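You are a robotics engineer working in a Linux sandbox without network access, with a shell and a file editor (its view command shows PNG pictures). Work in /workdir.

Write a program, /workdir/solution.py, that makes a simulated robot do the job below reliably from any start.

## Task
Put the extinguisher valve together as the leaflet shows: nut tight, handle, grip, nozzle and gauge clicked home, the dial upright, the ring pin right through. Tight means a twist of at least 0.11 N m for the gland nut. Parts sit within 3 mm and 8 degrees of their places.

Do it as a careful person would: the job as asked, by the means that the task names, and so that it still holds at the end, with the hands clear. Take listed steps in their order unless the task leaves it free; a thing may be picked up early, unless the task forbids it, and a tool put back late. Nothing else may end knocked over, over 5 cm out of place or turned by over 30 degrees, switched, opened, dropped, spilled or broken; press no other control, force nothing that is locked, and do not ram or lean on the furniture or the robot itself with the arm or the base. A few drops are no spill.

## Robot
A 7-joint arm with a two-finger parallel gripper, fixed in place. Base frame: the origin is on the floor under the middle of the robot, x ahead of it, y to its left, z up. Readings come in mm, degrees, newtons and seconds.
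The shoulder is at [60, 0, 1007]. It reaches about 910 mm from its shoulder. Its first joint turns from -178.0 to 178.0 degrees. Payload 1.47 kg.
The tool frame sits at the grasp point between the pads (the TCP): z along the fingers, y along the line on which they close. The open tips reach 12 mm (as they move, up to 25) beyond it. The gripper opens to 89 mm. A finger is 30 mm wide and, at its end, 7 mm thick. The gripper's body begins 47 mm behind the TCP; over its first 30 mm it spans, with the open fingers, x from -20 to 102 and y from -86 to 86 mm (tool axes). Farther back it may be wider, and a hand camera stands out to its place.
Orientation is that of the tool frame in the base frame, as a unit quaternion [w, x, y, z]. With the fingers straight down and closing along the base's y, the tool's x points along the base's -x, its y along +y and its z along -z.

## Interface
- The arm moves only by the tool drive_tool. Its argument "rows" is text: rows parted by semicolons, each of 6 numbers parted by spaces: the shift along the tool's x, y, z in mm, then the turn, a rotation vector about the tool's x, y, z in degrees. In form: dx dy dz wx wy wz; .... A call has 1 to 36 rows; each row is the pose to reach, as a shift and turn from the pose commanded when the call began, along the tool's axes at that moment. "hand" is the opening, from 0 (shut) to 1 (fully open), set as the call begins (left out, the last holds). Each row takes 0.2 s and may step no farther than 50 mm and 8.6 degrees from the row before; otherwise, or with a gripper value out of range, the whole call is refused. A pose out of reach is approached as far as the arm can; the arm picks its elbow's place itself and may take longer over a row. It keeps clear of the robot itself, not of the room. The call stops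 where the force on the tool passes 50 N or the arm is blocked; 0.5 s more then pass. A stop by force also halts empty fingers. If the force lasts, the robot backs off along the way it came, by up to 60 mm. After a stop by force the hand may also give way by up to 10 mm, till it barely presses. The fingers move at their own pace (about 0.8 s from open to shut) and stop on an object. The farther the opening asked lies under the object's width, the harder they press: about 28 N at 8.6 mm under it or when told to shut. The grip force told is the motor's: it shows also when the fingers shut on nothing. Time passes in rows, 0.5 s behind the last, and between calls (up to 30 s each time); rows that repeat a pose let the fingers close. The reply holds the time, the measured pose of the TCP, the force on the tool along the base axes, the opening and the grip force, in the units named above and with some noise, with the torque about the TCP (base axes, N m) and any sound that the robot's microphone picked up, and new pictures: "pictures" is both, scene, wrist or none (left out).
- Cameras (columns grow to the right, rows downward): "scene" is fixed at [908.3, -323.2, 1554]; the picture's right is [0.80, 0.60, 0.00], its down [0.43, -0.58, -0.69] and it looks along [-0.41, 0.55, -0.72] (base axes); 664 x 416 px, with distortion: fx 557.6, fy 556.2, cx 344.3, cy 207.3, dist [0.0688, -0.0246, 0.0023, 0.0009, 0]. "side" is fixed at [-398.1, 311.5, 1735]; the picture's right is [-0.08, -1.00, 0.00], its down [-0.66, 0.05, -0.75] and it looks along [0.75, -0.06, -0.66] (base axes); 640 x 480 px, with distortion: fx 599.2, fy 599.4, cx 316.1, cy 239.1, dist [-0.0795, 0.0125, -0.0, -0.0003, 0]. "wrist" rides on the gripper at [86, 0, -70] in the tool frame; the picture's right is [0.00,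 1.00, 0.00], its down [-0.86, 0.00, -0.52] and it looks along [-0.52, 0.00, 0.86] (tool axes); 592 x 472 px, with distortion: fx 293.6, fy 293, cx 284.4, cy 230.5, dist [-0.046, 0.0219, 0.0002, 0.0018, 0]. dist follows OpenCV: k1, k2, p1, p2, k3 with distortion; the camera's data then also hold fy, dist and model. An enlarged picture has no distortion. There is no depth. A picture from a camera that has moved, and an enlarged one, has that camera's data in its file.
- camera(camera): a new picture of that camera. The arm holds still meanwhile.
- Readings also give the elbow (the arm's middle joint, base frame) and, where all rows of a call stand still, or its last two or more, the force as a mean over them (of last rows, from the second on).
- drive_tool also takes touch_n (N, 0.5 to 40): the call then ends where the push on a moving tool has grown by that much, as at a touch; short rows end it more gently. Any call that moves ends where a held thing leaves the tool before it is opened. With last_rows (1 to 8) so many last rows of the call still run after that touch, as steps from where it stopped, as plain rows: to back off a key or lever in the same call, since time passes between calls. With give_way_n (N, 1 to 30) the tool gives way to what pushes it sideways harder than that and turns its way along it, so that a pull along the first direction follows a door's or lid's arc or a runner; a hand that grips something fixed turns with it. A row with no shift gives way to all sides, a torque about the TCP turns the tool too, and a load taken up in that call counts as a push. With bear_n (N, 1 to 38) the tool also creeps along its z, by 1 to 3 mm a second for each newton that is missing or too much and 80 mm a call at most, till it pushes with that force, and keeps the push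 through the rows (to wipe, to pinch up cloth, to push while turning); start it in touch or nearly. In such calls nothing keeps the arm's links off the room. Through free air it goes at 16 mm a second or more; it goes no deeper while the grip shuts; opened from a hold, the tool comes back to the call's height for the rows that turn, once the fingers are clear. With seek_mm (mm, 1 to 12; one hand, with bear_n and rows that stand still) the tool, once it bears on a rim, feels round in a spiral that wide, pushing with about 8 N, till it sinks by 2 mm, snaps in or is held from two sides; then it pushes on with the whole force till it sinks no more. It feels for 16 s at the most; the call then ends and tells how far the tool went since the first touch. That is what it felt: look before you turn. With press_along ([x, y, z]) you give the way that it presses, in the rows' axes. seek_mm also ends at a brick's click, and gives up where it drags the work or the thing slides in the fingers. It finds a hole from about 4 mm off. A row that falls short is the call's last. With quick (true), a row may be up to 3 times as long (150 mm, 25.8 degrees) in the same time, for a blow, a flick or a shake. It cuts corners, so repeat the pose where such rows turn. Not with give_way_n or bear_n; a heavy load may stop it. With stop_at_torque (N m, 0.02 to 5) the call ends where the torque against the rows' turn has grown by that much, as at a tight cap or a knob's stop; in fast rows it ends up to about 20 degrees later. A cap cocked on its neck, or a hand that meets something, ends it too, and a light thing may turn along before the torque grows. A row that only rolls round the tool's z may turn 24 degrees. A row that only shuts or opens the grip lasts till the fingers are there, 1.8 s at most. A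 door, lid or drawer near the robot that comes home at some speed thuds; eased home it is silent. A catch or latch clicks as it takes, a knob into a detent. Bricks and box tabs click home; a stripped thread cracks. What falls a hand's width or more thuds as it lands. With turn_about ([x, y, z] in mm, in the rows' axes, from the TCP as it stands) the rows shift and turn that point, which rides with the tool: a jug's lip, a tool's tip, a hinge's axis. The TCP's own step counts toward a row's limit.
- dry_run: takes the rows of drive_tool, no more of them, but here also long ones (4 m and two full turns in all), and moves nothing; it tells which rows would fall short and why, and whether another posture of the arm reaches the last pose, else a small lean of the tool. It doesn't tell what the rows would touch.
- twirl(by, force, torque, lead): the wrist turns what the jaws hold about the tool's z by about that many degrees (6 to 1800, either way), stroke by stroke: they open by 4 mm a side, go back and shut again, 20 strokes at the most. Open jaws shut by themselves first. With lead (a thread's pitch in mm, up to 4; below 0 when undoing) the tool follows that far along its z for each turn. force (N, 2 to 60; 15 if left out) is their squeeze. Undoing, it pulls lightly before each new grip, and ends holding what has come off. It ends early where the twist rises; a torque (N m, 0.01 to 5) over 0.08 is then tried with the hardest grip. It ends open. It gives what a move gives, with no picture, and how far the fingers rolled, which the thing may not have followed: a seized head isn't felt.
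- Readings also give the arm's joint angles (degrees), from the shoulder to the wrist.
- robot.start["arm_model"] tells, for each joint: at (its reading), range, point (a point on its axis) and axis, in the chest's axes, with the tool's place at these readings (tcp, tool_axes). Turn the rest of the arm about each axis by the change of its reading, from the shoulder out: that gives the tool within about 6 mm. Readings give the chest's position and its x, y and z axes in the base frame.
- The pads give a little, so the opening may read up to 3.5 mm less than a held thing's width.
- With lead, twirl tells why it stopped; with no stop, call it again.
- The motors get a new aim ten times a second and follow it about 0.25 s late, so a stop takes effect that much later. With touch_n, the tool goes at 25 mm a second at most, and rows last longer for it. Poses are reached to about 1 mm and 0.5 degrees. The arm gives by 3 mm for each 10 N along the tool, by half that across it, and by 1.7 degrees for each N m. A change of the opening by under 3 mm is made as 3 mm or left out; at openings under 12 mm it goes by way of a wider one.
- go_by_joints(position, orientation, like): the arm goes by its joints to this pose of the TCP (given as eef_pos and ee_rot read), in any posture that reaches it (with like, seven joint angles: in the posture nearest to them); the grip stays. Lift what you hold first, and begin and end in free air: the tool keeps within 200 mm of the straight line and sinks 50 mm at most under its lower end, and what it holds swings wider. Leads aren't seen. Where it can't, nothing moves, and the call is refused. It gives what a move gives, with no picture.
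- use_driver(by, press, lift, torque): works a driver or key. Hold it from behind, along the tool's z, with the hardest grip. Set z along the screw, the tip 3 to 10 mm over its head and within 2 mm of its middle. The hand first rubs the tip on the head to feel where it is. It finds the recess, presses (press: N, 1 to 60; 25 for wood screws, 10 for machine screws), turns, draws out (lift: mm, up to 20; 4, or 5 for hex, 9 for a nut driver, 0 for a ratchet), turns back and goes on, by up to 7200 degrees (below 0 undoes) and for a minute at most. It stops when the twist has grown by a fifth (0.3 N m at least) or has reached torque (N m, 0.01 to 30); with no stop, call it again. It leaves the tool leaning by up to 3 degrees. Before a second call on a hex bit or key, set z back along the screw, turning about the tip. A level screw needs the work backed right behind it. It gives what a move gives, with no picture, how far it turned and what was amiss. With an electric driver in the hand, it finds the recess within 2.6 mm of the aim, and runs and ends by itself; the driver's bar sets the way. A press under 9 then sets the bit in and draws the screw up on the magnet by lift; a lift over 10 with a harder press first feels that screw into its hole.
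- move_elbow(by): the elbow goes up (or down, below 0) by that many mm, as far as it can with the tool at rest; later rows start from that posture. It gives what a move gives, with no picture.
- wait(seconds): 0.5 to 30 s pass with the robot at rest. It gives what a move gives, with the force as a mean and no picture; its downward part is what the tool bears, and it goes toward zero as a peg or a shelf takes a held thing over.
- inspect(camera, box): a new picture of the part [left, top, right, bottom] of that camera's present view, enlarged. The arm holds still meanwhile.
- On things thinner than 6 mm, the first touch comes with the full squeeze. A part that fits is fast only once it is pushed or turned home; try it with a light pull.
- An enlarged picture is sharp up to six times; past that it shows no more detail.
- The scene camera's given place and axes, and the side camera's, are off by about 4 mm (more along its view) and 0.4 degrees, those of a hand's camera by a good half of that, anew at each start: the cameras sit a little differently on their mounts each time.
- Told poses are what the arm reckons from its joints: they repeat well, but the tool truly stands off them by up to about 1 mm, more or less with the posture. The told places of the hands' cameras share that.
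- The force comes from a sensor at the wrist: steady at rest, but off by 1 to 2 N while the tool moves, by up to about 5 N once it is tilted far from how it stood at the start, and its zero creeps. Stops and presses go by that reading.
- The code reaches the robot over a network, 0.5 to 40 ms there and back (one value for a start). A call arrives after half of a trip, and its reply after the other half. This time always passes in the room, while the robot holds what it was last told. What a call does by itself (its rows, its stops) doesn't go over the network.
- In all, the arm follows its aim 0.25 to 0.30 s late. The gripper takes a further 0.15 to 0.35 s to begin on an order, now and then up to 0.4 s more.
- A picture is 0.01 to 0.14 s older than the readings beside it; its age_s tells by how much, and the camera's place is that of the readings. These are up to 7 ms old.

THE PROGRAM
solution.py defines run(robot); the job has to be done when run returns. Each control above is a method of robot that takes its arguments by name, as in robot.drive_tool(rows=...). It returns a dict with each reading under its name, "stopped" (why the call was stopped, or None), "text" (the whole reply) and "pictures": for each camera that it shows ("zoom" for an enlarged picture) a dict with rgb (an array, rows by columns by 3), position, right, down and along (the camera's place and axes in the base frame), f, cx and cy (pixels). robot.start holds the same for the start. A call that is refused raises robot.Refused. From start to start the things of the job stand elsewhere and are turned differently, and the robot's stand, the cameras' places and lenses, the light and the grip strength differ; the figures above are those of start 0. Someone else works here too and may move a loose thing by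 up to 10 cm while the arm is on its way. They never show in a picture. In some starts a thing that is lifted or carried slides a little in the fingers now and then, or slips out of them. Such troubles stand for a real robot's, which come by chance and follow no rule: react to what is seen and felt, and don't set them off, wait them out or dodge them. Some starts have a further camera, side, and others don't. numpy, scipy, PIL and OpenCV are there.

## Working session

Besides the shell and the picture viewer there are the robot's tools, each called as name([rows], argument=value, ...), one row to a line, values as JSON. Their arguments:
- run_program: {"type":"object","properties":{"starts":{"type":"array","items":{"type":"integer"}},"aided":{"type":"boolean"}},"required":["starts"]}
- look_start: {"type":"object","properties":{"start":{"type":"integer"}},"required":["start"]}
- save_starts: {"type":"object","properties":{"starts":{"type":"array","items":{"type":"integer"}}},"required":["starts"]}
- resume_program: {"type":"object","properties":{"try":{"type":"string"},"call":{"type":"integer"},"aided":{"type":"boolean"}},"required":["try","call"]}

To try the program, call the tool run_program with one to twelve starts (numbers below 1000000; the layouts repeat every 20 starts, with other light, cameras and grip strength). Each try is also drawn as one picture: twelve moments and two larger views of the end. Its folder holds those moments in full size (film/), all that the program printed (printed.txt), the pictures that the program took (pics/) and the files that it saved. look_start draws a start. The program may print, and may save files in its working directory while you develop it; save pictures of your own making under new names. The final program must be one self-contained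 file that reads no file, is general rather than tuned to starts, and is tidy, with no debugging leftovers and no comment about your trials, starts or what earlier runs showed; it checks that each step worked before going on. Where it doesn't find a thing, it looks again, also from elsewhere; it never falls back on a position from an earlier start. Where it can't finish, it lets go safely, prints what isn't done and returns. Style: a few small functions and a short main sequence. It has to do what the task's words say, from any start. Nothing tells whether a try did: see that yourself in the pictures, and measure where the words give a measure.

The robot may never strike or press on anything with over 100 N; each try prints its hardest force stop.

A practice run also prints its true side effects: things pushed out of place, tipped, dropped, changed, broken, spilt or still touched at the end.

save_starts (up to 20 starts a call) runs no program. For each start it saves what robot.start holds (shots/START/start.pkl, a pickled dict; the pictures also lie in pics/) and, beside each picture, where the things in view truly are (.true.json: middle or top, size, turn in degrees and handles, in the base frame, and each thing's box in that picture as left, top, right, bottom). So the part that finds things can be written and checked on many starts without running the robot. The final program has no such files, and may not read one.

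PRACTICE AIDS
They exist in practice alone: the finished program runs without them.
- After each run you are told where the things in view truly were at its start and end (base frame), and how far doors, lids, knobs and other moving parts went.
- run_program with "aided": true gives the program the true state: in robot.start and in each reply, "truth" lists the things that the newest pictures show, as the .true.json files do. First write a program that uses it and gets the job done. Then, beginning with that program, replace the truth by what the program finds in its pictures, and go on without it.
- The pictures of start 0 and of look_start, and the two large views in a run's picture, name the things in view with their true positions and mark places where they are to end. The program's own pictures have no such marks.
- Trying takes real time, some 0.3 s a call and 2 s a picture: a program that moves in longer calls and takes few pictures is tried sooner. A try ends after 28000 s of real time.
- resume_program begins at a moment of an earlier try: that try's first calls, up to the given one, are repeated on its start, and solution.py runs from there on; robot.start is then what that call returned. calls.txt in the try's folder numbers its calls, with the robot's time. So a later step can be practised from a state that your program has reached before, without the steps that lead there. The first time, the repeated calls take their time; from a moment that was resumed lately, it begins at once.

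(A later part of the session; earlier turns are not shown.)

```bash
cd /workdir && wc -l src/* && cat src/1_geometry.py src/2_models.py
```

```text
  231 src/1_geometry.py
  129 src/2_models.py
  235 src/3_vision.py
  161 src/4_arm.py
  125 src/5_parts.py
  122 src/6_cell.py
  198 src/7_find.py
  112 src/8_plan.py
  231 src/9_job.py
 1544 total
"""Assemble the extinguisher valve in the leaflet's order.

Every thing is a small solid model, found by matching its edges in pictures of the wrist camera.
Grasps are chosen by checking the hand against those models and against the arm's reach.
Lengths are in mm, angles in degrees, poses are 4 x 4 matrices in the robot's base frame.
"""
from contextlib import suppress
from dataclasses import dataclass, replace
from functools import cached_property, lru_cache, partial
from itertools import chain, product

import cv2
import numpy as np
from scipy.spatial import ConvexHull
from scipy.spatial.transform import Rotation

X, Y, Z = np.eye(3)
SAME = np.eye(4)
COLOURS = ("blue", "red", "green", "gold", "dark", "bright", "wood")


class Trouble(Exception):
    """A step did not work out."""


class Lost(Trouble):
    """Trying the step again would not help."""


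# ---------------------------------------------------------------- poses

def norm(v):
    return np.sqrt(np.square(v).sum(-1))


def unit(v):
    return np.asarray(v, float) / (norm(v)[..., None] + 1e-12)


def pose(R=np.eye(3), p=(0, 0, 0)):
    T = np.eye(4)
    T[:3, :3], T[:3, 3] = R, p
    return T


def shift(v):
    return pose(p=v)


def nudge(d):
    """Pose from a shift and a rotation vector."""
    return pose(Rotation.from_rotvec(d[3:], degrees=True).as_matrix(), d[:3])


def twist(T):
    """Shift and rotation vector of a pose."""
    return np.r_[T[:3, 3], Rotation.from_matrix(T[:3, :3]).as_rotvec(degrees=True)]


def turn(axis, angle):
    return nudge(np.r_[0, 0, 0, unit(axis) * angle])


def frame(z, x, p=(0, 0, 0)):
    z = unit(z)
    y = unit(np.cross(z, x))
    return pose(np.column_stack([np.cross(y, z), y, z]), p)


def inv(T):
    return pose(T[:3, :3].T, -T[:3, :3].T @ T[:3, 3])


def apply(T, points):
    return np.asarray(points) @ T[:3, :3].T + T[:3, 3]


def heading(azimuth, elevation=0):
    a, e = np.radians([azimuth, elevation])
    return np.array([np.cos(a) * np.cos(e), np.sin(a) * np.cos(e), np.sin(e)])


def angle(a, b):
    return np.degrees(np.arccos(np.clip(np.dot(unit(a), unit(b)), -1, 1)))


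def spins(step, end=360):
    return [turn(Z, a) for a in np.arange(0, end, step)]


def around(axis, count):
    F = frame(axis, np.eye(3)[np.argmin(np.abs(axis))])
    a = (np.arange(count) + .5) * 2 * np.pi / count
    return np.outer(np.cos(a), F[:3, 0]) + np.outer(np.sin(a), F[:3, 1])


def grid(xs, ys, z=0.):
    return np.array([(x, y, z) for x in xs for y in ys], float)


# ---------------------------------------------------------------- solid models

def rect(x0, x1, y0, y1, bevel=0):
    if not bevel:
        return [(x0, y0), (x1, y0), (x1, y1), (x0, y1)]
    return [(x0 + bevel, y0), (x1 - bevel, y0), (x1, y0 + bevel), (x1, y1 - bevel),
            (x1 - bevel, y1), (x0 + bevel, y1), (x0, y1 - bevel), (x0, y0 + bevel)]


class Shape:
    """Convex solids with the edges and colours that a camera sees of them."""

    def __init__(self, pitch=1.5):
        self.pitch = pitch
        self.edges = np.zeros((0, 8))      # point, tangent, radius of a round outline, its slope
        self.cloud = np.zeros((0, 3))
        self.solids = []
        self.painted, self.colours = np.zeros((0, 3)), np.zeros(0, int)

    def add(self, points, tangent, radius=0., slope=0.):
        for side in (1, -1) if np.any(radius) else (1,):
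            one = side * np.ones(len(points))
            rows = np.column_stack([points, np.broadcast_to(tangent, points.shape), one * radius, one * slope])
            self.edges = np.vstack([self.edges, rows])

    def line(self, a, b, r0=0., r1=0.):
        a, b = np.array(a, float), np.array(b, float)
        count = int(norm(b - a) / self.pitch)
        t = (np.arange(count) + .5) / max(count, 1)
        self.add(a + np.outer(t, b - a), unit(b - a), r0 + t * (r1 - r0), (r1 - r0) / norm(b - a))
        return self

    def path(self, *points):
            self.line(a, b)
        return self

    def circle(self, centre, axis, radius, tube=0.):
        out = around(axis, max(12, int(2 * np.pi * radius / self.pitch)))
        self.add(centre + radius * out, np.cross(axis, out), tube)
        if tube:
            self.cloud = np.vstack([self.cloud] + [centre + radius * out + tube * d for d in (out, axis, -axis)])
        return self

    def solid(self, foot, top):
        planes = ConvexHull(np.vstack([foot, top])).equations
        self.solids.append(planes[np.unique(planes.round(3), axis=0, return_index=True)[1]])
        ends = [(c, np.roll(c, 1, 0)) for c in (foot, top)] + [(foot, top)]
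        lines = [np.linspace(a, b, int(norm(b - a) / (2.5 * self.pitch)) + 1, endpoint=False)
                 for starts, stops in ends for a, b in zip(starts, stops)]
        self.cloud = np.vstack([self.cloud, (foot + top).mean(0) / 2] + lines)

    def prism(self, outline, low, high, axis=2):
        foot, top = (np.insert(np.array(outline, float), axis, v, axis=1) for v in (low, high))
        self.solid(foot, top)
        self.path(*foot, foot[0]).path(*top, top[0])
        for a, b in zip(foot, top):
            self.line(a, b)
        return self

    def cone(self, z0, r0, z1, r1, rims=(0, 1), origin=(0, 0, 0), axis=Z):
        ends = [(origin + axis * z0, r0), (origin + axis * z1, r1)]
        self.solid(*(c + r * around(axis, 14) for c, r in ends))
        self.line(ends[0][0], ends[1][0], r0, r1)
        for i in rims:
            self.circle(ends[i][0], axis, ends[i][1])
        return self

    def paint(self, colour, points):
        self.painted = np.vstack([self.painted, points])
        self.colours = np.r_[self.colours, [COLOURS.index(colour)] * len(points)]
        return self

    @cached_property
    def planes(self):
        most = max(map(len, self.solids))
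        return np.array([np.resize(s, (most, 4)) for s in self.solids], np.float32).transpose(1, 0, 2)

    @cached_property
    def middle(self):
        return (self.cloud.min(0) + self.cloud.max(0)) / 2

    @cached_property
    def radius(self):
        return norm(self.cloud - self.middle).max()

    def heights(self, points):
        """Height of each point over each face: faces x solids x points."""
        return self.planes[..., :3] @ points.T.astype(np.float32) + self.planes[..., 3:]

    def contains(self, points):
        return self.heights(points).max(0).min(0) < 0

    def distances(self, points, moves, within):
        """Least distance to the points, up to `within`, after each of some moves of them all."""
        reach = within + norm(moves).max()
        heights = self.heights(points[norm(points - self.middle) < self.radius + reach])
        solids, near = np.nonzero(heights.max(0) < reach)
        rises = self.planes[..., :3] @ moves.T.astype(np.float32)
        return (heights[:, solids, near, None] + rises[:, solids]).max(0).min(0, initial=within)

    def hides(self, points, eye, shrink):
        start = self.heights(points) + shrink
        rate = self.heights(eye[None]) + shrink - start
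        t = -start / np.where(np.abs(rate) < 1e-6, 1e-6, rate)
        enter = np.maximum(np.where(rate < 0, t, 0).max(0), 0)
        return (enter < np.where(rate >= 0, t, 1 - 18 / norm(eye - points)).min(0)).any(0)

    def outline(self, eye, most):
        edges = self.edges[np.linspace(0, len(self.edges) - 1, min(most, len(self.edges))).astype(int)]
        side = unit(np.cross(edges[:, 3:6], eye - edges[:, :3]))
        return edges[:, :3] + edges[:, 6:7] * side, edges[:, 3:6] + edges[:, 7:8] * side


def bottom(shape, T):
    return (shape.cloud @ T[2, :3]).min() + T[2, 3]


def clearances(shape, T, moves, others, within):
    """Least gap, up to `within`, between other placed shapes and a placed shape after each of some moves."""
    gaps = np.full(len(moves), float(within))
    for other, U in others:
        D = inv(U) @ T
        if norm(apply(D, shape.middle) - other.middle) < shape.radius + other.radius + within + norm(moves).max():
            gaps = np.minimum(gaps, other.distances(apply(D, shape.cloud), moves @ U[:3, :3], within))
            gaps = np.minimum(gaps, shape.distances(apply(inv(D), other.cloud), -moves @ T[:3, :3], within))
    return gaps


def clearance(shape, T, others, within=30.):
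    return clearances(shape, T, np.zeros((1, 3)), others, within)[0]
# ---------------------------------------------------------------- the hand and the things

FULL_OPENING = 89.
CAMERA = frame([-.5177, 0, .8555], Y, [86, 0, -70])


def tip_reach(opening):
    """How far the finger tips stand beyond the TCP: the fingers swing on links."""
    return np.sqrt(55 ** 2 - (opening / 2 - 8.8) ** 2) - 29.6


@lru_cache(None)
def hand_shape(opening, sweep=0):
    """The hand at an opening, with the room that its fingers take to open by `sweep` more."""
    shape, tip = Shape(4), tip_reach(opening)
    inner, outer, elbow = opening / 2, (opening + sweep) / 2, 52 + .385 * (opening + sweep)
    for k in (1, -1):
        shape.prism(rect(k * inner, k * (outer + 7), tip - 20, tip), -15, 15, 0)
        link = [(inner, tip - 20), (outer + 13, tip - 20), (outer + 20, tip - 42), (elbow, -38), (elbow, -62), (inner, -62)]
        shape.prism([(k * y, z) for y, z in link], -16, 16, 0)
    shape.pitch = 10
    shape.prism([(-20, -47), (20, -47), (38, -140), (-38, -140)], -52, 52, 1)
    shape.prism(rect(-62, -25, -130, -85), -20, 20, 1)
    shape.prism([(70, -79), (102, -60), (116, -85), (86, -104)], -18, 18, 1)
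    shape.prism([(90, -85), (98, -95), (38, -135), (30, -125)], -6, 6, 1)
    return shape.prism(rect(-50, 50, -50, 50, 29), -290, -140)


def body_shape():
    """The valve body on its jig: x towards the nozzle's port, the gauge's port towards -y."""
    shape = Shape(3).prism(rect(-49.6, 49.6, -39.7, 39.7), 0, 9.8).prism(rect(-71.9, 71.9, -11.9, 11.9), 0, 3.7)
    shape.pitch = 2
    shape.cone(10, 19, 35, 19, [1]).cone(35, 15.5, 45, 15.5, []).prism(rect(-20, 20, -18, 18, 3), 45, 77)
    shape.prism(rect(-15, 15, -14, 14, 1.5), 76, 87.5).cone(87, 11, 98.3, 11, [1]).circle(98.6 * Z, Z, 8.4)
    for axis, face in ((X, 30), (-Y, 28)):
        shape.cone(17, 9.5, face - .3, 9.5, [1], 60 * Z, axis).circle(60 * Z + (face - 1.4) * axis, axis, 4.8)
    shape.paint("blue", grid((-42, -25, 25, 42), (-15, 0, 15, 32), 10)).paint("blue", grid((-54, 54), (-8, 8), 4))
    return shape.paint("gold", [(0, -17.5, 72), (19.5, 0, 72), (0, 17.5, 60), (-19.5, 0, 60), (13, 0, 88), (-13, 0, 88)])


def holder_shape():
    """The parts' holder, with a peg at both ends because they are hard to tell apart."""
    shape = Shape(4).prism(rect(-55, 55, -85, 85, 4), 0, 17.8)
    for k in (1, -1):
        shape.solid(*((30 * k, 60 * k, z) + 4 * around(Z, 8) for z in (17, 25)))
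    return shape.paint("dark", grid((-47, 0, 47), (-77, -30, 30, 77), 18))


def leaflet_shape():
    """The leaflet on its stand, from the middle of its lower edge backwards."""
    shape = Shape(10).path((-210, 60, 105), (-210, 0, 0), (210, 0, 0), (210, 60, 105))
    shape.solid(*(np.array([(x, 0, 0), (x, 200, 0), (x, 165, 275), (x, 150, 275)]) for x in (-212, 212)))
    shape.paint("bright", grid(range(-200, 201, 25), (3,), 7))
    return shape.paint("wood", grid(range(-200, 201, 50), (-10,))).paint("wood", grid((-222, 222), (-5, 0, 5)))


def spring_shape():
    shape = Shape(1).cone(.5, 6.9, 23.5, 6.9).circle(.5 * Z, Z, 5.1).circle(23.5 * Z, Z, 5.1)
    shape.paint("bright", [6.9 * d + z * Z for z in (6, 12, 18) for d in around(Z, 10)])
    return shape.paint("bright", [6 * d + z * Z for z in (.5, 23.5) for d in around(Z, 8)])


def stem_shape():
    shape = Shape(1).cone(0, 4, 9, 4, [0]).cone(9, 7.8, 12.4, 7.8).cone(12.4, 7.9, 16, 7.9, [1])
    shape.cone(16, 4, 42.7, 4, []).cone(42.7, 4, 44, 2.8, [1])
    shape.paint("dark", 7.8 * around(Z, 8) + 10.5 * Z)
    return shape.paint("gold", [4 * d + z * Z for z in (22, 30, 38) for d in around(Z, 8)])


def nut_shape():
    shape = Shape(1.2).cone(0, 13.3, 16, 13.3).circle(16 * Z, Z, 4.9).circle(0 * Z, Z, 10.8)
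    return shape.paint("bright", [r * d + z * Z for r, z in ((9, 16), (13.3, 5), (13.3, 11), (12, 0)) for d in around(Z, 10)])


def bonnet_shape():
    """A part of the job next door that looks much like the nut."""
    shape = Shape(1.5).cone(0, 15.5, 18, 15.5).circle(18 * Z, Z, 4.2)
    return shape.paint("bright", 10 * around(Z, 8) + 18 * Z)


def handle_shape():
    shape = Shape(2).prism(rect(-20.9, 25, -18.6, 18.6), 0, 11.8).prism(rect(-89, -20.9, .5, 9.8), -9.4, 9.4, 1)
    cheek = [(-20.9, 11.8), (25, 11.8), (25, 48.3), (19.2, 54), (-15.1, 54), (-20.9, 48.3)]
    for k in (1, -1):
        shape.prism(cheek, 15.8 * k, 18.8 * k, 1).circle(np.array([-12, 18.8 * k, 42]), Y, 3)
        shape.paint("dark", [(x, 18.8 * k, z) for x in (-14, 2, 18) for z in (8, 28, 48)])
        shape.paint("dark", [(x, 9.4 * k, 5) for x in range(-84, -25, 11)])
    shape.paint("dark", grid(range(-84, -25, 11), (0,), 10))
    return shape.cone(-16, 3, 16, 3, [], (20, 0, 46.5), Y)


def grip_shape():
    side = [(-107, 0), (8.6, 0), (8.6, 12), (4.8, 15.8), (-39, 15.8), (-104.6, 9.3), (-107, 5)]
    shape = Shape(2).prism(side, -13.8, 13.8, 1)
    for y in (-13.8, 13.8):
        shape.path((-3.6, y, 0), (-3.6, y, 3), (3.6, y, 3), (3.6, y, 0))
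        shape.paint("red", [(x, y, 5) for x in range(-100, 0, 19)])
    for x in range(-100, 5, 20):
        shape.paint("red", grid((x,), (-9, 9), min(15.8, 19.7 + .1 * x))).paint("red", grid((x,), (-9, 9), 0))
    return shape


def pin_shape():
    shape = Shape(1.2).cone(0, 1.9, 45.3, 1.9, []).circle(59.5 * Z, Y, 12.8, 1.5)
    return shape.paint("gold", 12.8 * around(Y, 12) + 59.5 * Z)


def gauge_shape():
    """The dial faces +z, with the green field towards +y."""
    shape = Shape(1.2).cone(0, 4.5, 10, 4.5, [0]).cone(10, 15, 23.4, 15).cone(23.4, 15, 24.7, 13.8, [1])
    dial = 24.7 * Z
    shape.path(*(dial + 11.4 * heading(a) for a in np.linspace(20, 160, 19)))
    for a in (20, 66.7, 113.3):
        shape.line(dial + 2.5 * heading(a), dial + 11 * heading(a))
    for colour, a in (("gold", 43), ("green", 90), ("red", 137)):
        shape.paint(colour, [dial + 8 * heading(a - 7), dial + 8 * heading(a + 7)])
    shape.paint("bright", [dial + 7 * heading(a) for a in (230, 270, 310)]).paint("bright", 15 * around(Z, 12) + 17 * Z)
    return shape.paint("gold", 9 * around(Z, 6) + 10 * Z)


def nozzle_shape():
    shape = Shape(1.2).cone(0, 3.2, 1.2, 4.4, [0]).cone(1.2, 4.4, 9, 4.4, []).cone(9, 8, 19, 8, [0])
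    shape.cone(19, 8, 20.8, 6.8, []).cone(20.8, 6.8, 55.2, 11.5, [1])
    return shape.paint("dark", [r * d + z * Z for z, r in ((14, 8), (30, 8.1), (40, 9.4), (50, 10.8)) for d in around(Z, 7)])


BODY, HOLDER, LEAFLET = body_shape(), holder_shape(), leaflet_shape()
UPRIGHT = Shape(4).cone(10, 19, 45, 19).prism(rect(-20, 30, -28, 18, 5), 45, 77).cone(77, 16, 99, 11)
SOCKETS = grid((-30, 30), (-60, 0, 60))
```

```bash
cd /workdir && cat src/3_vision.py src/4_arm.py
```

```text
# ---------------------------------------------------------------- pictures

BINS = 8
WOOD = np.array([120, 100, 73])


def ramp(x, zero, one):
    return np.clip((x - zero) / (one - zero), 0, 1)


def told_pose(picture):
    return frame(picture["along"], picture["right"], picture["position"])


class View:
    """An undistorted picture with its camera's pose and whatever of the hand may hide things in it."""

    def __init__(self, picture, mount=SAME, screens=(), wood=WOOD):
        self.rgb, self.f, self.centre = picture["rgb"], picture["f"], np.array([picture["cx"], picture["cy"]])
        if "dist" in picture:
            K = np.array([[self.f, 0, self.centre[0]], [0, self.f, self.centre[1]], [0, 0, 1]])
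            self.rgb = cv2.undistort(self.rgb, K, np.array(picture["dist"], float))
        self.told = told_pose(picture)
        self.T = self.told @ mount
        self.screens, self.wood = list(screens), wood
        self.size = np.array(self.rgb.shape[1::-1])
        self.cache = {}

    @property
    def eye(self):
        return self.T[:3, 3]

    @property
    def lens(self):
        return np.array([[self.f, 0, self.centre[0]], [0, self.f, self.centre[1]], [0, 0, 1]]) @ self.T[:3, :3].T

    def project(self, points):
        local = (points - self.eye) @ self.T[:3, :3]
        return self.centre + self.f * local[..., :2] / np.maximum(local[..., 2:], 1), local[..., 2]

    def covers(self, points, margin=3):
        uv = self.project(points)[0]
        return ((uv > margin) & (uv < self.size - 1 - margin)).all(-1)

    def sees(self, points, others=()):
        seen = self.covers(points)
        for shape, T in [*self.screens, *others]:
            seen[seen] = ~shape.hides(apply(inv(T), points[seen]), apply(inv(T), self.eye), -.7)
        return seen

    @cached_property
    def clear(self):
        """Map of the pixels that no screen takes up."""
        columns, rows = self.size // 8
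        pixels = grid((np.arange(columns) + .5) * self.size[0] / columns, (np.arange(rows) + .5) * self.size[1] / rows, 1)
        seen = self.sees(self.eye + 900 * pixels @ np.linalg.inv(self.lens).T).reshape(columns, rows).T
        return cv2.resize(np.uint8(seen), (self.size + 1) // 2, interpolation=cv2.INTER_NEAREST)

    def read(self, image, points):
        """A map's values at the points, and 0 beyond its borders."""
        u, v = np.rint(self.project(points)[0] / 2).astype(int).T
        return image[np.clip(v, 0, image.shape[0] - 1), np.clip(u, 0, image.shape[1] - 1)] * self.covers(points)

    def on_plane(self, uv, z):
        ray = self.T[:3, :3] @ np.r_[(uv - self.centre) / self.f, 1]
        return self.eye + ray * (z - self.eye[2]) / ray[2]

    def smooth(self, sigma, low=(0, 0), high=(None, None)):
        return cv2.GaussianBlur(np.sqrt(self.rgb[low[1]:high[1], low[0]:high[0]] + np.float32(8)), (0, 0), max(1, sigma))

    def sample(self, uv, sigma):
        low = np.maximum(uv.min((0, 1)) - 3 * sigma - 3, 0).astype(int)
        image = self.smooth(sigma, low, (uv.max((0, 1)) + 3 * sigma + 4).astype(int))
        return cv2.remap(image, np.float32(uv - low), None, cv2.INTER_LINEAR, borderMode=cv2.BORDER_REPLICATE)

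    def colours(self):
        """How much each pixel looks like each of COLOURS, judged against the bench's wood."""
        r, g, b = np.log((self.smooth(1) ** 2 - 6) / np.float32(self.wood + 2)).transpose(2, 0, 1)
        blue, red, gold = ramp(b - r, .72, .92), ramp(r - g, .25, .55), ramp(g - b, .15, .4)
        grey = ramp(b - r, .25, .42) * (1 - blue)
        wood = ramp(b - r, .32, .2) * (1 - red) * (1 - gold)
        return [blue, red, ramp(g - r, .35, .6) * ramp(g - b, -.3, -.1), gold * (1 - red),
                grey * ramp(g, -.1, -.35), grey * ramp(g, -.35, -.1), wood]

    def evidence(self, slack):
        """Maps in per cent at half size: how near an edge of each direction lies, then how near each colour."""
        slack = int(np.clip(round(1.5 ** round(np.log(slack) / np.log(1.5))), 2, 17))
        if slack not in self.cache:
            image = self.smooth(slack / 3)
            gx, gy = (cv2.Sobel(image, -1, *d) * max(1, slack / 3) / 8 for d in ((1, 0), (0, 1)))
            strength = ramp(np.sqrt((gx * gx + gy * gy).sum(2)), .05, .25)
            direction = np.arctan2(2 * (gx * gy).sum(2), (gx * gx - gy * gy).sum(2))
            disc = cv2.getStructuringElement(cv2.MORPH_ELLIPSE, (2 * (slack // 2) + 1,) * 2)
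            edges = (strength * ramp(np.cos(direction - 2 * np.pi * k / BINS), .5, .9) for k in range(BINS))
            edges = np.array([cv2.GaussianBlur(cv2.dilate(m, disc), (0, 0), slack / 3)[::2, ::2] for m in edges])
            colours = [cv2.dilate(m, disc)[::2, ::2] for m in self.colours()]
            self.cache[slack] = np.int8(100 * np.concatenate([edges - .5 * np.roll(edges, BINS // 2, 0), colours]))
        return self.cache[slack]


def visible_edges(shape, T, view, most=2000):
    """Points of the edges that the shape turns to the camera, and the edges' normals in the picture."""
    eye = apply(inv(T), view.eye)
    points, tangents = shape.outline(eye, most)
    front = ~shape.hides(points, eye, .3)
    points, tangents = apply(T, points[front]), tangents[front] @ T[:3, :3].T
    uv, depth = view.project(points)
    along = view.project(points + tangents)[0] - uv
    keep = norm(along) * depth / view.f > .25
    return points[keep], unit(along[keep])[:, ::-1] * [1, -1]


def match_edges(shape, T, view, reach, others):
    """For each visible edge point: its place, its plane's normal, the way to the picture's edge, that edge's strength."""
    points, normals = visible_edges(shape, T, view)
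    seen = view.sees(points, others)
    points, normals = points[seen], normals[seen]
    if not len(points):
        return points, points, np.zeros(0), np.zeros(0)
    uv, depth = view.project(points)
    scale = view.f / np.median(depth)
    step = max(reach * scale, 2.5) / 8
    line = uv[:, None] + step * np.arange(-10, 11)[:, None] * normals[:, None]
    aside = max(1.5, .35 * scale) * normals[:, None, ::-1] * [1, -1]
    profile = view.sample(np.vstack([line - aside, line, line + aside]), .7 * step).reshape(3, -1, 21, 3).mean(0)
    slope = norm(profile[:, 2:] - profile[:, :-2]) * max(1, .7 * step) / (2 * step)
    before, here, after = slope[:, :-2], slope[:, 1:-1], slope[:, 2:]
    peaks = (here > before) & (here >= after)
    best = (peaks * np.sqrt(here) * np.exp(-.7 * (np.arange(-8, 9) / 8) ** 2)).argmax(1)
    a, b, c, found = (v[np.arange(len(best)), best] for v in (before, here, after, peaks))
    offset = step * (best - 8 + np.clip(.5 * (a - c) / np.minimum(a - 2 * b + c, -1e-6), -.5, .5))
    planes = np.column_stack([normals, -(normals * (uv - view.centre)).sum(1) / view.f]) @ view.T[:3, :3].T
    return points, planes, offset * depth / view.f, found * ramp(b, .04, .24)


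def motion_rows(points, planes, F):
    """How the points move along the plane normals under small shifts and turns of frame F."""
    n = planes @ F[:3, :3]
    return np.hstack([n, np.radians(np.cross(apply(inv(F), points), n))])


def fit(shape, T, views, play, others=(), axes=None, reaches=(2.5, 1.7, 1.2, .8, .5, .5), mount_play=None, tolerance=.4):
    """Refine a pose by its edges; `play` is its uncertainty along and about `axes` (else the base's, at its middle).

    With `mount_play` the views' common camera mount is refined too. Returns the pose and the share of edges found.
    """
    F = shift(apply(T, shape.middle)) if axes is None else axes
    prior = np.diag(.5 / np.maximum(np.r_[play, mount_play or [0] * 6], 1e-3)) ** 2
    start, mounts, x = T, [v.T for v in views], np.zeros(12)
    for reach in reaches:
        matches = [match_edges(shape, T, v, reach, others) for v in views]
        J = np.vstack([np.hstack([motion_rows(*m[:2], F), -motion_rows(*m[:2], v.T)]) for m, v in zip(matches, views)])
        offset, strength = (np.concatenate([m[i] for m in matches]) for i in (2, 3))
        share = np.concatenate([np.full(len(m[2]), 16 / max(len(m[2]), 40)) for m in matches])
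        step = np.zeros(12)
        for _ in range(6):
            weight = share * strength / (1 + ((offset - J @ step) / (reach / 3)) ** 2)
            step = np.linalg.solve(J.T * weight @ J + prior, J.T @ (weight * offset) - prior @ x)
        x += step
        T = F @ nudge(x[:6]) @ inv(F) @ start
        for view, mount in zip(views, mounts):
            view.T = mount @ nudge(x[6:]) if mount_play else mount
    return T, (strength * (np.abs(offset - J @ step) < tolerance)).sum() / max(len(offset), 20)


def edge_marks(shape, T, view):
    """Edge points of a placed shape, and the evidence map in which each should score."""
    points, normals = visible_edges(shape, T, view, 150)
    return points, np.round(np.arctan2(normals[:, 1], normals[:, 0]) * BINS / np.pi).astype(int) % BINS


def colour_marks(shape, T, view):
    """Painted points of a placed shape and their maps. Bright metal mirrors the bench except near its top."""
    points = apply(T, shape.painted)
    mirroring = (shape.colours == COLOURS.index("bright")) & (points[:, 2] < points[:, 2].max() - 4)
    front = ~shape.hides(shape.painted, apply(inv(T), view.eye), .6) & ~mirroring
    return points[front], BINS + shape.colours[front]


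def support(marks, shape, T, spots, views, slack):
    """How well the views bear out the marks of the shape at pose T, shifted to each of some close-lying spots."""
    middle, total, weight = spots.mean(0), np.zeros(len(spots)), np.zeros(len(spots))
    for view in views:
        points, kinds = marks(shape, shift(middle) @ T, view)
        if len(points):
            maps = view.evidence(slack * view.f / norm(middle + T[:3, 3] - view.eye))
            rays, moves = (np.float32(view.lens @ p.T) for p in (points - view.eye, spots - middle))
            u, v, w = rays[:, None] + moves[..., None]
            u, v = u / (2 * w), v / (2 * w)
            inside = cv2.remap(view.clear, u, v, cv2.INTER_NEAREST)
            values = cv2.remap(maps.reshape(-1, maps.shape[2]), u, v + np.float32(kinds * maps.shape[1]), cv2.INTER_NEAREST)
            total += (values * inside).mean(1) / 100
            weight += inside.mean(1)
    return total / np.maximum(weight + .03, .8)


def matched(shape, T, views, play, others=(), axes=None, slack=2.4):
    """A pose fitted to the views, and how well its edges and colours then agree with them."""
    T, edges = fit(shape, T, views, play, others, axes, tolerance=slack / 4)
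    colours = support(colour_marks, shape, pose(T[:3, :3]), T[None, :3, 3], views, slack / 2)[0]
    return T, .65 * edges + .35 * colours


def scores(shape, T, spots, views, slack):
    """Edges and colours together; the edges are tried only where the colours fit."""
    marks = support(colour_marks, shape, T, spots, views, slack) / 3
    likely = marks > .15
    if likely.any():
        marks[likely] += support(edge_marks, shape, T, spots[likely], views, slack) * 2 / 3
    return marks


def search(shape, poses, spots, views, slack, count=6):
    """The best few distinct placements among the poses shifted to the spots, as (score, pose)."""
    if not len(spots):
        return []
    found = []
    tiles = np.unique(np.floor((spots[:, :2] - spots[:, :2].min(0)) / 80), axis=0, return_inverse=True)[1].ravel()
    for near in (spots[tiles == tile] for tile in range(tiles.max() + 1)):
        middle = near.mean(0) + 15 * Z
        facing = sorted(views, key=lambda v: angle(middle - v.eye, v.T[:3, 2]) + 40 * (1 - v.read(v.clear, near + 15 * Z).mean()))
        for T in poses:
            marks = scores(shape, T, near, facing[:3 + int(shape.radius > 200)], slack)
            found += [(marks[i], shift(near[i]) @ T) for i in np.argsort(-marks)[:6] if marks[i] > .3]
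    best = []
    for mark, T in sorted(found, key=lambda f: -f[0]):
        if all(norm(apply(T, shape.middle) - apply(U, shape.middle)) > 15 for _, U in best):
            best.append((mark, T))
            if len(best) == count:
                break
    return best


# ---------------------------------------------------------------- the arm

class Chain:
    """The arm's kinematics, for many postures at once."""

    def __init__(self, start):
        model, chest = start["arm_model"], pose(np.array(start["chest axes"]).T, start["chest position"])
        self.zero, (self.low, self.high) = np.array(model["at"]), np.array(model["range"]).T
        self.points, self.axes = apply(chest, model["point"]), unit(model["axis"]) @ chest[:3, :3].T
        self.tool = chest @ pose(np.array(model["tool_axes"]).T, model["tcp"])
        self.shoulder = self.points[0]

    def forward(self, q):
        """Tool poses, and a point and the direction of each joint's axis."""
        T, (points, axes) = np.tile(SAME, (len(q), 1, 1)), np.zeros((2, len(q), 7, 3))
        turns = Rotation.from_rotvec(((q - self.zero)[..., None] * self.axes).reshape(-1, 3), degrees=True)
        for i, R in enumerate(turns.as_matrix().reshape(-1, 7, 3, 3).swapaxes(0, 1)):
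            axes[:, i], points[:, i] = T[:, :3, :3] @ self.axes[i], T[:, :3, :3] @ self.points[i] + T[:, :3, 3]
            T[:, :3, :3] = T[:, :3, :3] @ R
            T[:, :3, 3] = points[:, i] - T[:, :3, :3] @ self.points[i]
        return T @ self.tool, points, axes

    def solve(self, goals, q, rounds=30, wrap=False):
        """Postures near q that reach the goals, and whether each does."""
        goals, q = np.array(goals), np.array(np.broadcast_to(q, (len(goals), 7)), float)
        for _ in range(rounds):
            T, points, axes = self.forward(q)
            off = Rotation.from_matrix(goals[:, :3, :3] @ T[:, :3, :3].swapaxes(1, 2)).as_rotvec()
            error = np.hstack([(goals[:, :3, 3] - T[:, :3, 3]) / 300, off])
            J = np.concatenate([np.cross(axes, T[:, None, :3, 3] - points) / 300, axes], 2)
            step = np.degrees(J @ np.linalg.solve(J.swapaxes(1, 2) @ J + 1e-3 * np.eye(6), error[..., None]))[..., 0]
            q += step * np.minimum(1, 25 / (np.abs(step).max(1, keepdims=True) + 1e-9))
            if wrap:
                q[:, 6] = (q[:, 6] + 180) % 360 - 180
            q = np.clip(q, self.low, self.high)
        return q, np.abs(error).max(1) < 2e-3

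    def strain(self, q, table):
        """Cost of postures: infinite at the joints' ends, with a flipped wrist, a low arm or close to the robot's column."""
        T, points, _ = self.forward(q)
        room = np.minimum(q - self.low, self.high - q).min(1)
        hand = [T[:, :3, 3], points[:, 4], T[:, :3, :3] @ CAMERA[:3, 3] + T[:, :3, 3], T[:, :3, 3] - 260 * T[:, :3, 2]]
        column = np.min([norm((p - self.shoulder)[:, :2]) for p in hand], 0)
        cost = (q[:, 2] / 70) ** 2 + (q[:, 4] / 120) ** 2 + 2 * ramp(room, 35, 8) + 2 * ramp(q[:, 3], 65, 35)
        high = (points[:, 3, 2] > self.shoulder[2]) & (points[:, 4:, 2].min(1) > table + 85)
        good = high & (room > 8) & (q[:, 3] > 35) & (q[:, 3] < 166) & (q[:, 5] > 3) & (column > 165)
        return np.where(good, cost + 2 * ramp(column, 240, 165), np.inf)

    def postures(self, goals, table):
        """The easiest posture for each goal, and its strain."""
        goals = np.array(goals)
        wrist = goals[:, :3, 3] - 250 * goals[:, :3, 2] - self.shoulder
        seeds = np.array([(0, 15, 0, 100, 0, 60, 0), (0, 15, 0, 100, 70, 50, -90), (0, 15, 0, 100, -70, 50, 90)], float)
        seeds = seeds[:, None].repeat(len(goals), 1)
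        seeds[..., 0] = np.degrees(np.arctan2(wrist[:, 1], wrist[:, 0]))
        q, reached = self.solve(np.tile(goals, (len(seeds), 1, 1)), seeds.reshape(-1, 7), wrap=True)
        strain = np.where(reached, self.strain(q, table), np.inf).reshape(len(seeds), -1)
        best = strain.argmin(0), np.arange(len(goals))
        return q.reshape(seeds.shape)[best], strain[best]


class Arm:
    """The robot's controls in terms of base-frame poses."""

    def __init__(self, robot):
        self.robot, self.reading, self.chain = robot, robot.start, Chain(robot.start)
        self.aim, self.wood, self.clicked = self.T, WOOD, False
        self.lenses = dict(robot.start["pictures"])
        self.mounts = dict.fromkeys(self.lenses, SAME)

    @property
    def T(self):
        return pose(Rotation.from_quat(np.roll(self.reading["ee_rot"], -1)).as_matrix(), self.reading["eef_pos"])

    @property
    def q(self):
        return np.array(self.reading["joint angles"])

    @property
    def opening(self):
        return self.reading["gripper_width"]

    @property
    def force(self):
        return np.array(self.reading.get("mean force", self.reading["force"]))

    def call(self, control, **arguments):
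        try:
            reply = getattr(self.robot, control)(**arguments)
        except self.robot.Refused as refusal:
            raise Trouble(f"{control} was refused: {refusal}") from None
        self.clicked |= "snap" in str(reply.get("heard"))
        if "gripper_width" in reply:
            self.reading = reply
        return reply

    def line(self, T, step=40., rest=0, opening=None, **options):
        """Go straight to T in rows of at most `step`, then stand for `rest` rows. True if nothing stopped it."""
        way = twist(inv(self.aim) @ T)
        count = max(1, int(np.ceil(max(norm(way[:3]) / step, norm(way[3:]) / min(8, step)))))
        if count + rest > 36:
            halfway = self.aim @ nudge(way / 2)
            return self.line(halfway, step, 0, opening, **options) and self.line(T, step, rest, **options)
        rows = ";".join(" ".join(f"{v:.3f}" for v in way * min(1, (i + 1) / count)) for i in range(count + rest))
        if opening is not None:
            options["hand"] = float(np.clip(opening / FULL_OPENING, 0, 1))
        stopped = self.call("drive_tool", rows=rows, **options)["stopped"]
        self.aim = self.T if stopped else T
        return not stopped

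    def home_in(self, T):
        """Go straight to T and take out what the arm then lacks of it."""
        self.line(T, 15, 1)
        if np.abs(twist(inv(T) @ self.T)).max() > .6:
            self.line(T @ inv(self.T) @ self.aim, 15, 1)

    def advance(self, way, length, **guard):
        """Go so far along a direction from where the arm aims. Returns how much of it was left."""
        start = self.T[:3, 3]
        self.line(shift(length * way) @ self.aim, 3 if guard else 15, 1, **guard)
        return length - (self.T[:3, 3] - start) @ way

    def seek(self, way):
        """Bear lightly along a direction and feel round for an opening."""
        along = (way @ self.T[:3, :3]).tolist()
        if not self.call("drive_tool", rows=";".join(["0 0 0 0 0 0"] * 3), bear_n=8, seek_mm=4, press_along=along)["stopped"]:
            self.aim = self.T
            self.advance(way, 4, touch_n=1)
        self.aim = self.T

    def press(self, way, length, most, idle):
        """Push on in steps, straight but giving way to side loads, up to a click, a length or a force over `idle`."""
        start = self.T[:3, 3]
        for _ in range(25):
            load, gone = self.force - idle, self.T[:3, 3] - start
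            if self.clicked or -load @ way > most or gone @ way > length:
                break
            aside = .2 * load - .7 * gone
            if not self.line(shift(2.5 * way + aside - aside @ way * way) @ self.aim, rest=2):
                break
        self.line(self.T)

    def fingers(self, opening):
        self.line(self.aim, opening=opening)

    def swing(self, T, q):
        """Go by the joints to pose T in posture q."""
        orientation = np.roll(Rotation.from_matrix(T[:3, :3]).as_quat(), 1)
        self.call("go_by_joints", position=T[:3, 3].tolist(), orientation=orientation.tolist(), like=q.tolist())
        self.aim = self.T

    def picture(self, point, radius, camera="wrist"):
        """An enlarged picture that takes in a ball about the point."""
        lens, mount = self.lenses[camera], self.mounts[camera]
        local = apply(inv((self.T @ CAMERA if camera == "wrist" else told_pose(lens)) @ mount), point)
        size = np.array(lens["rgb"].shape[1::-1])
        half = size * np.clip(lens["f"] * radius / max(local[2], 1) / size[1], 1 / 12, .49)
        middle = np.clip([lens["cx"], lens["cy"]] + lens["f"] * local[:2] / max(local[2], 1), half, size - half)
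        reply = self.call("inspect", camera=camera, box=[int(v) for v in np.r_[middle - half, middle + half]])
        return View(reply["pictures"]["zoom"], mount, [(hand_shape(round(self.opening)), self.T)], self.wood)
```

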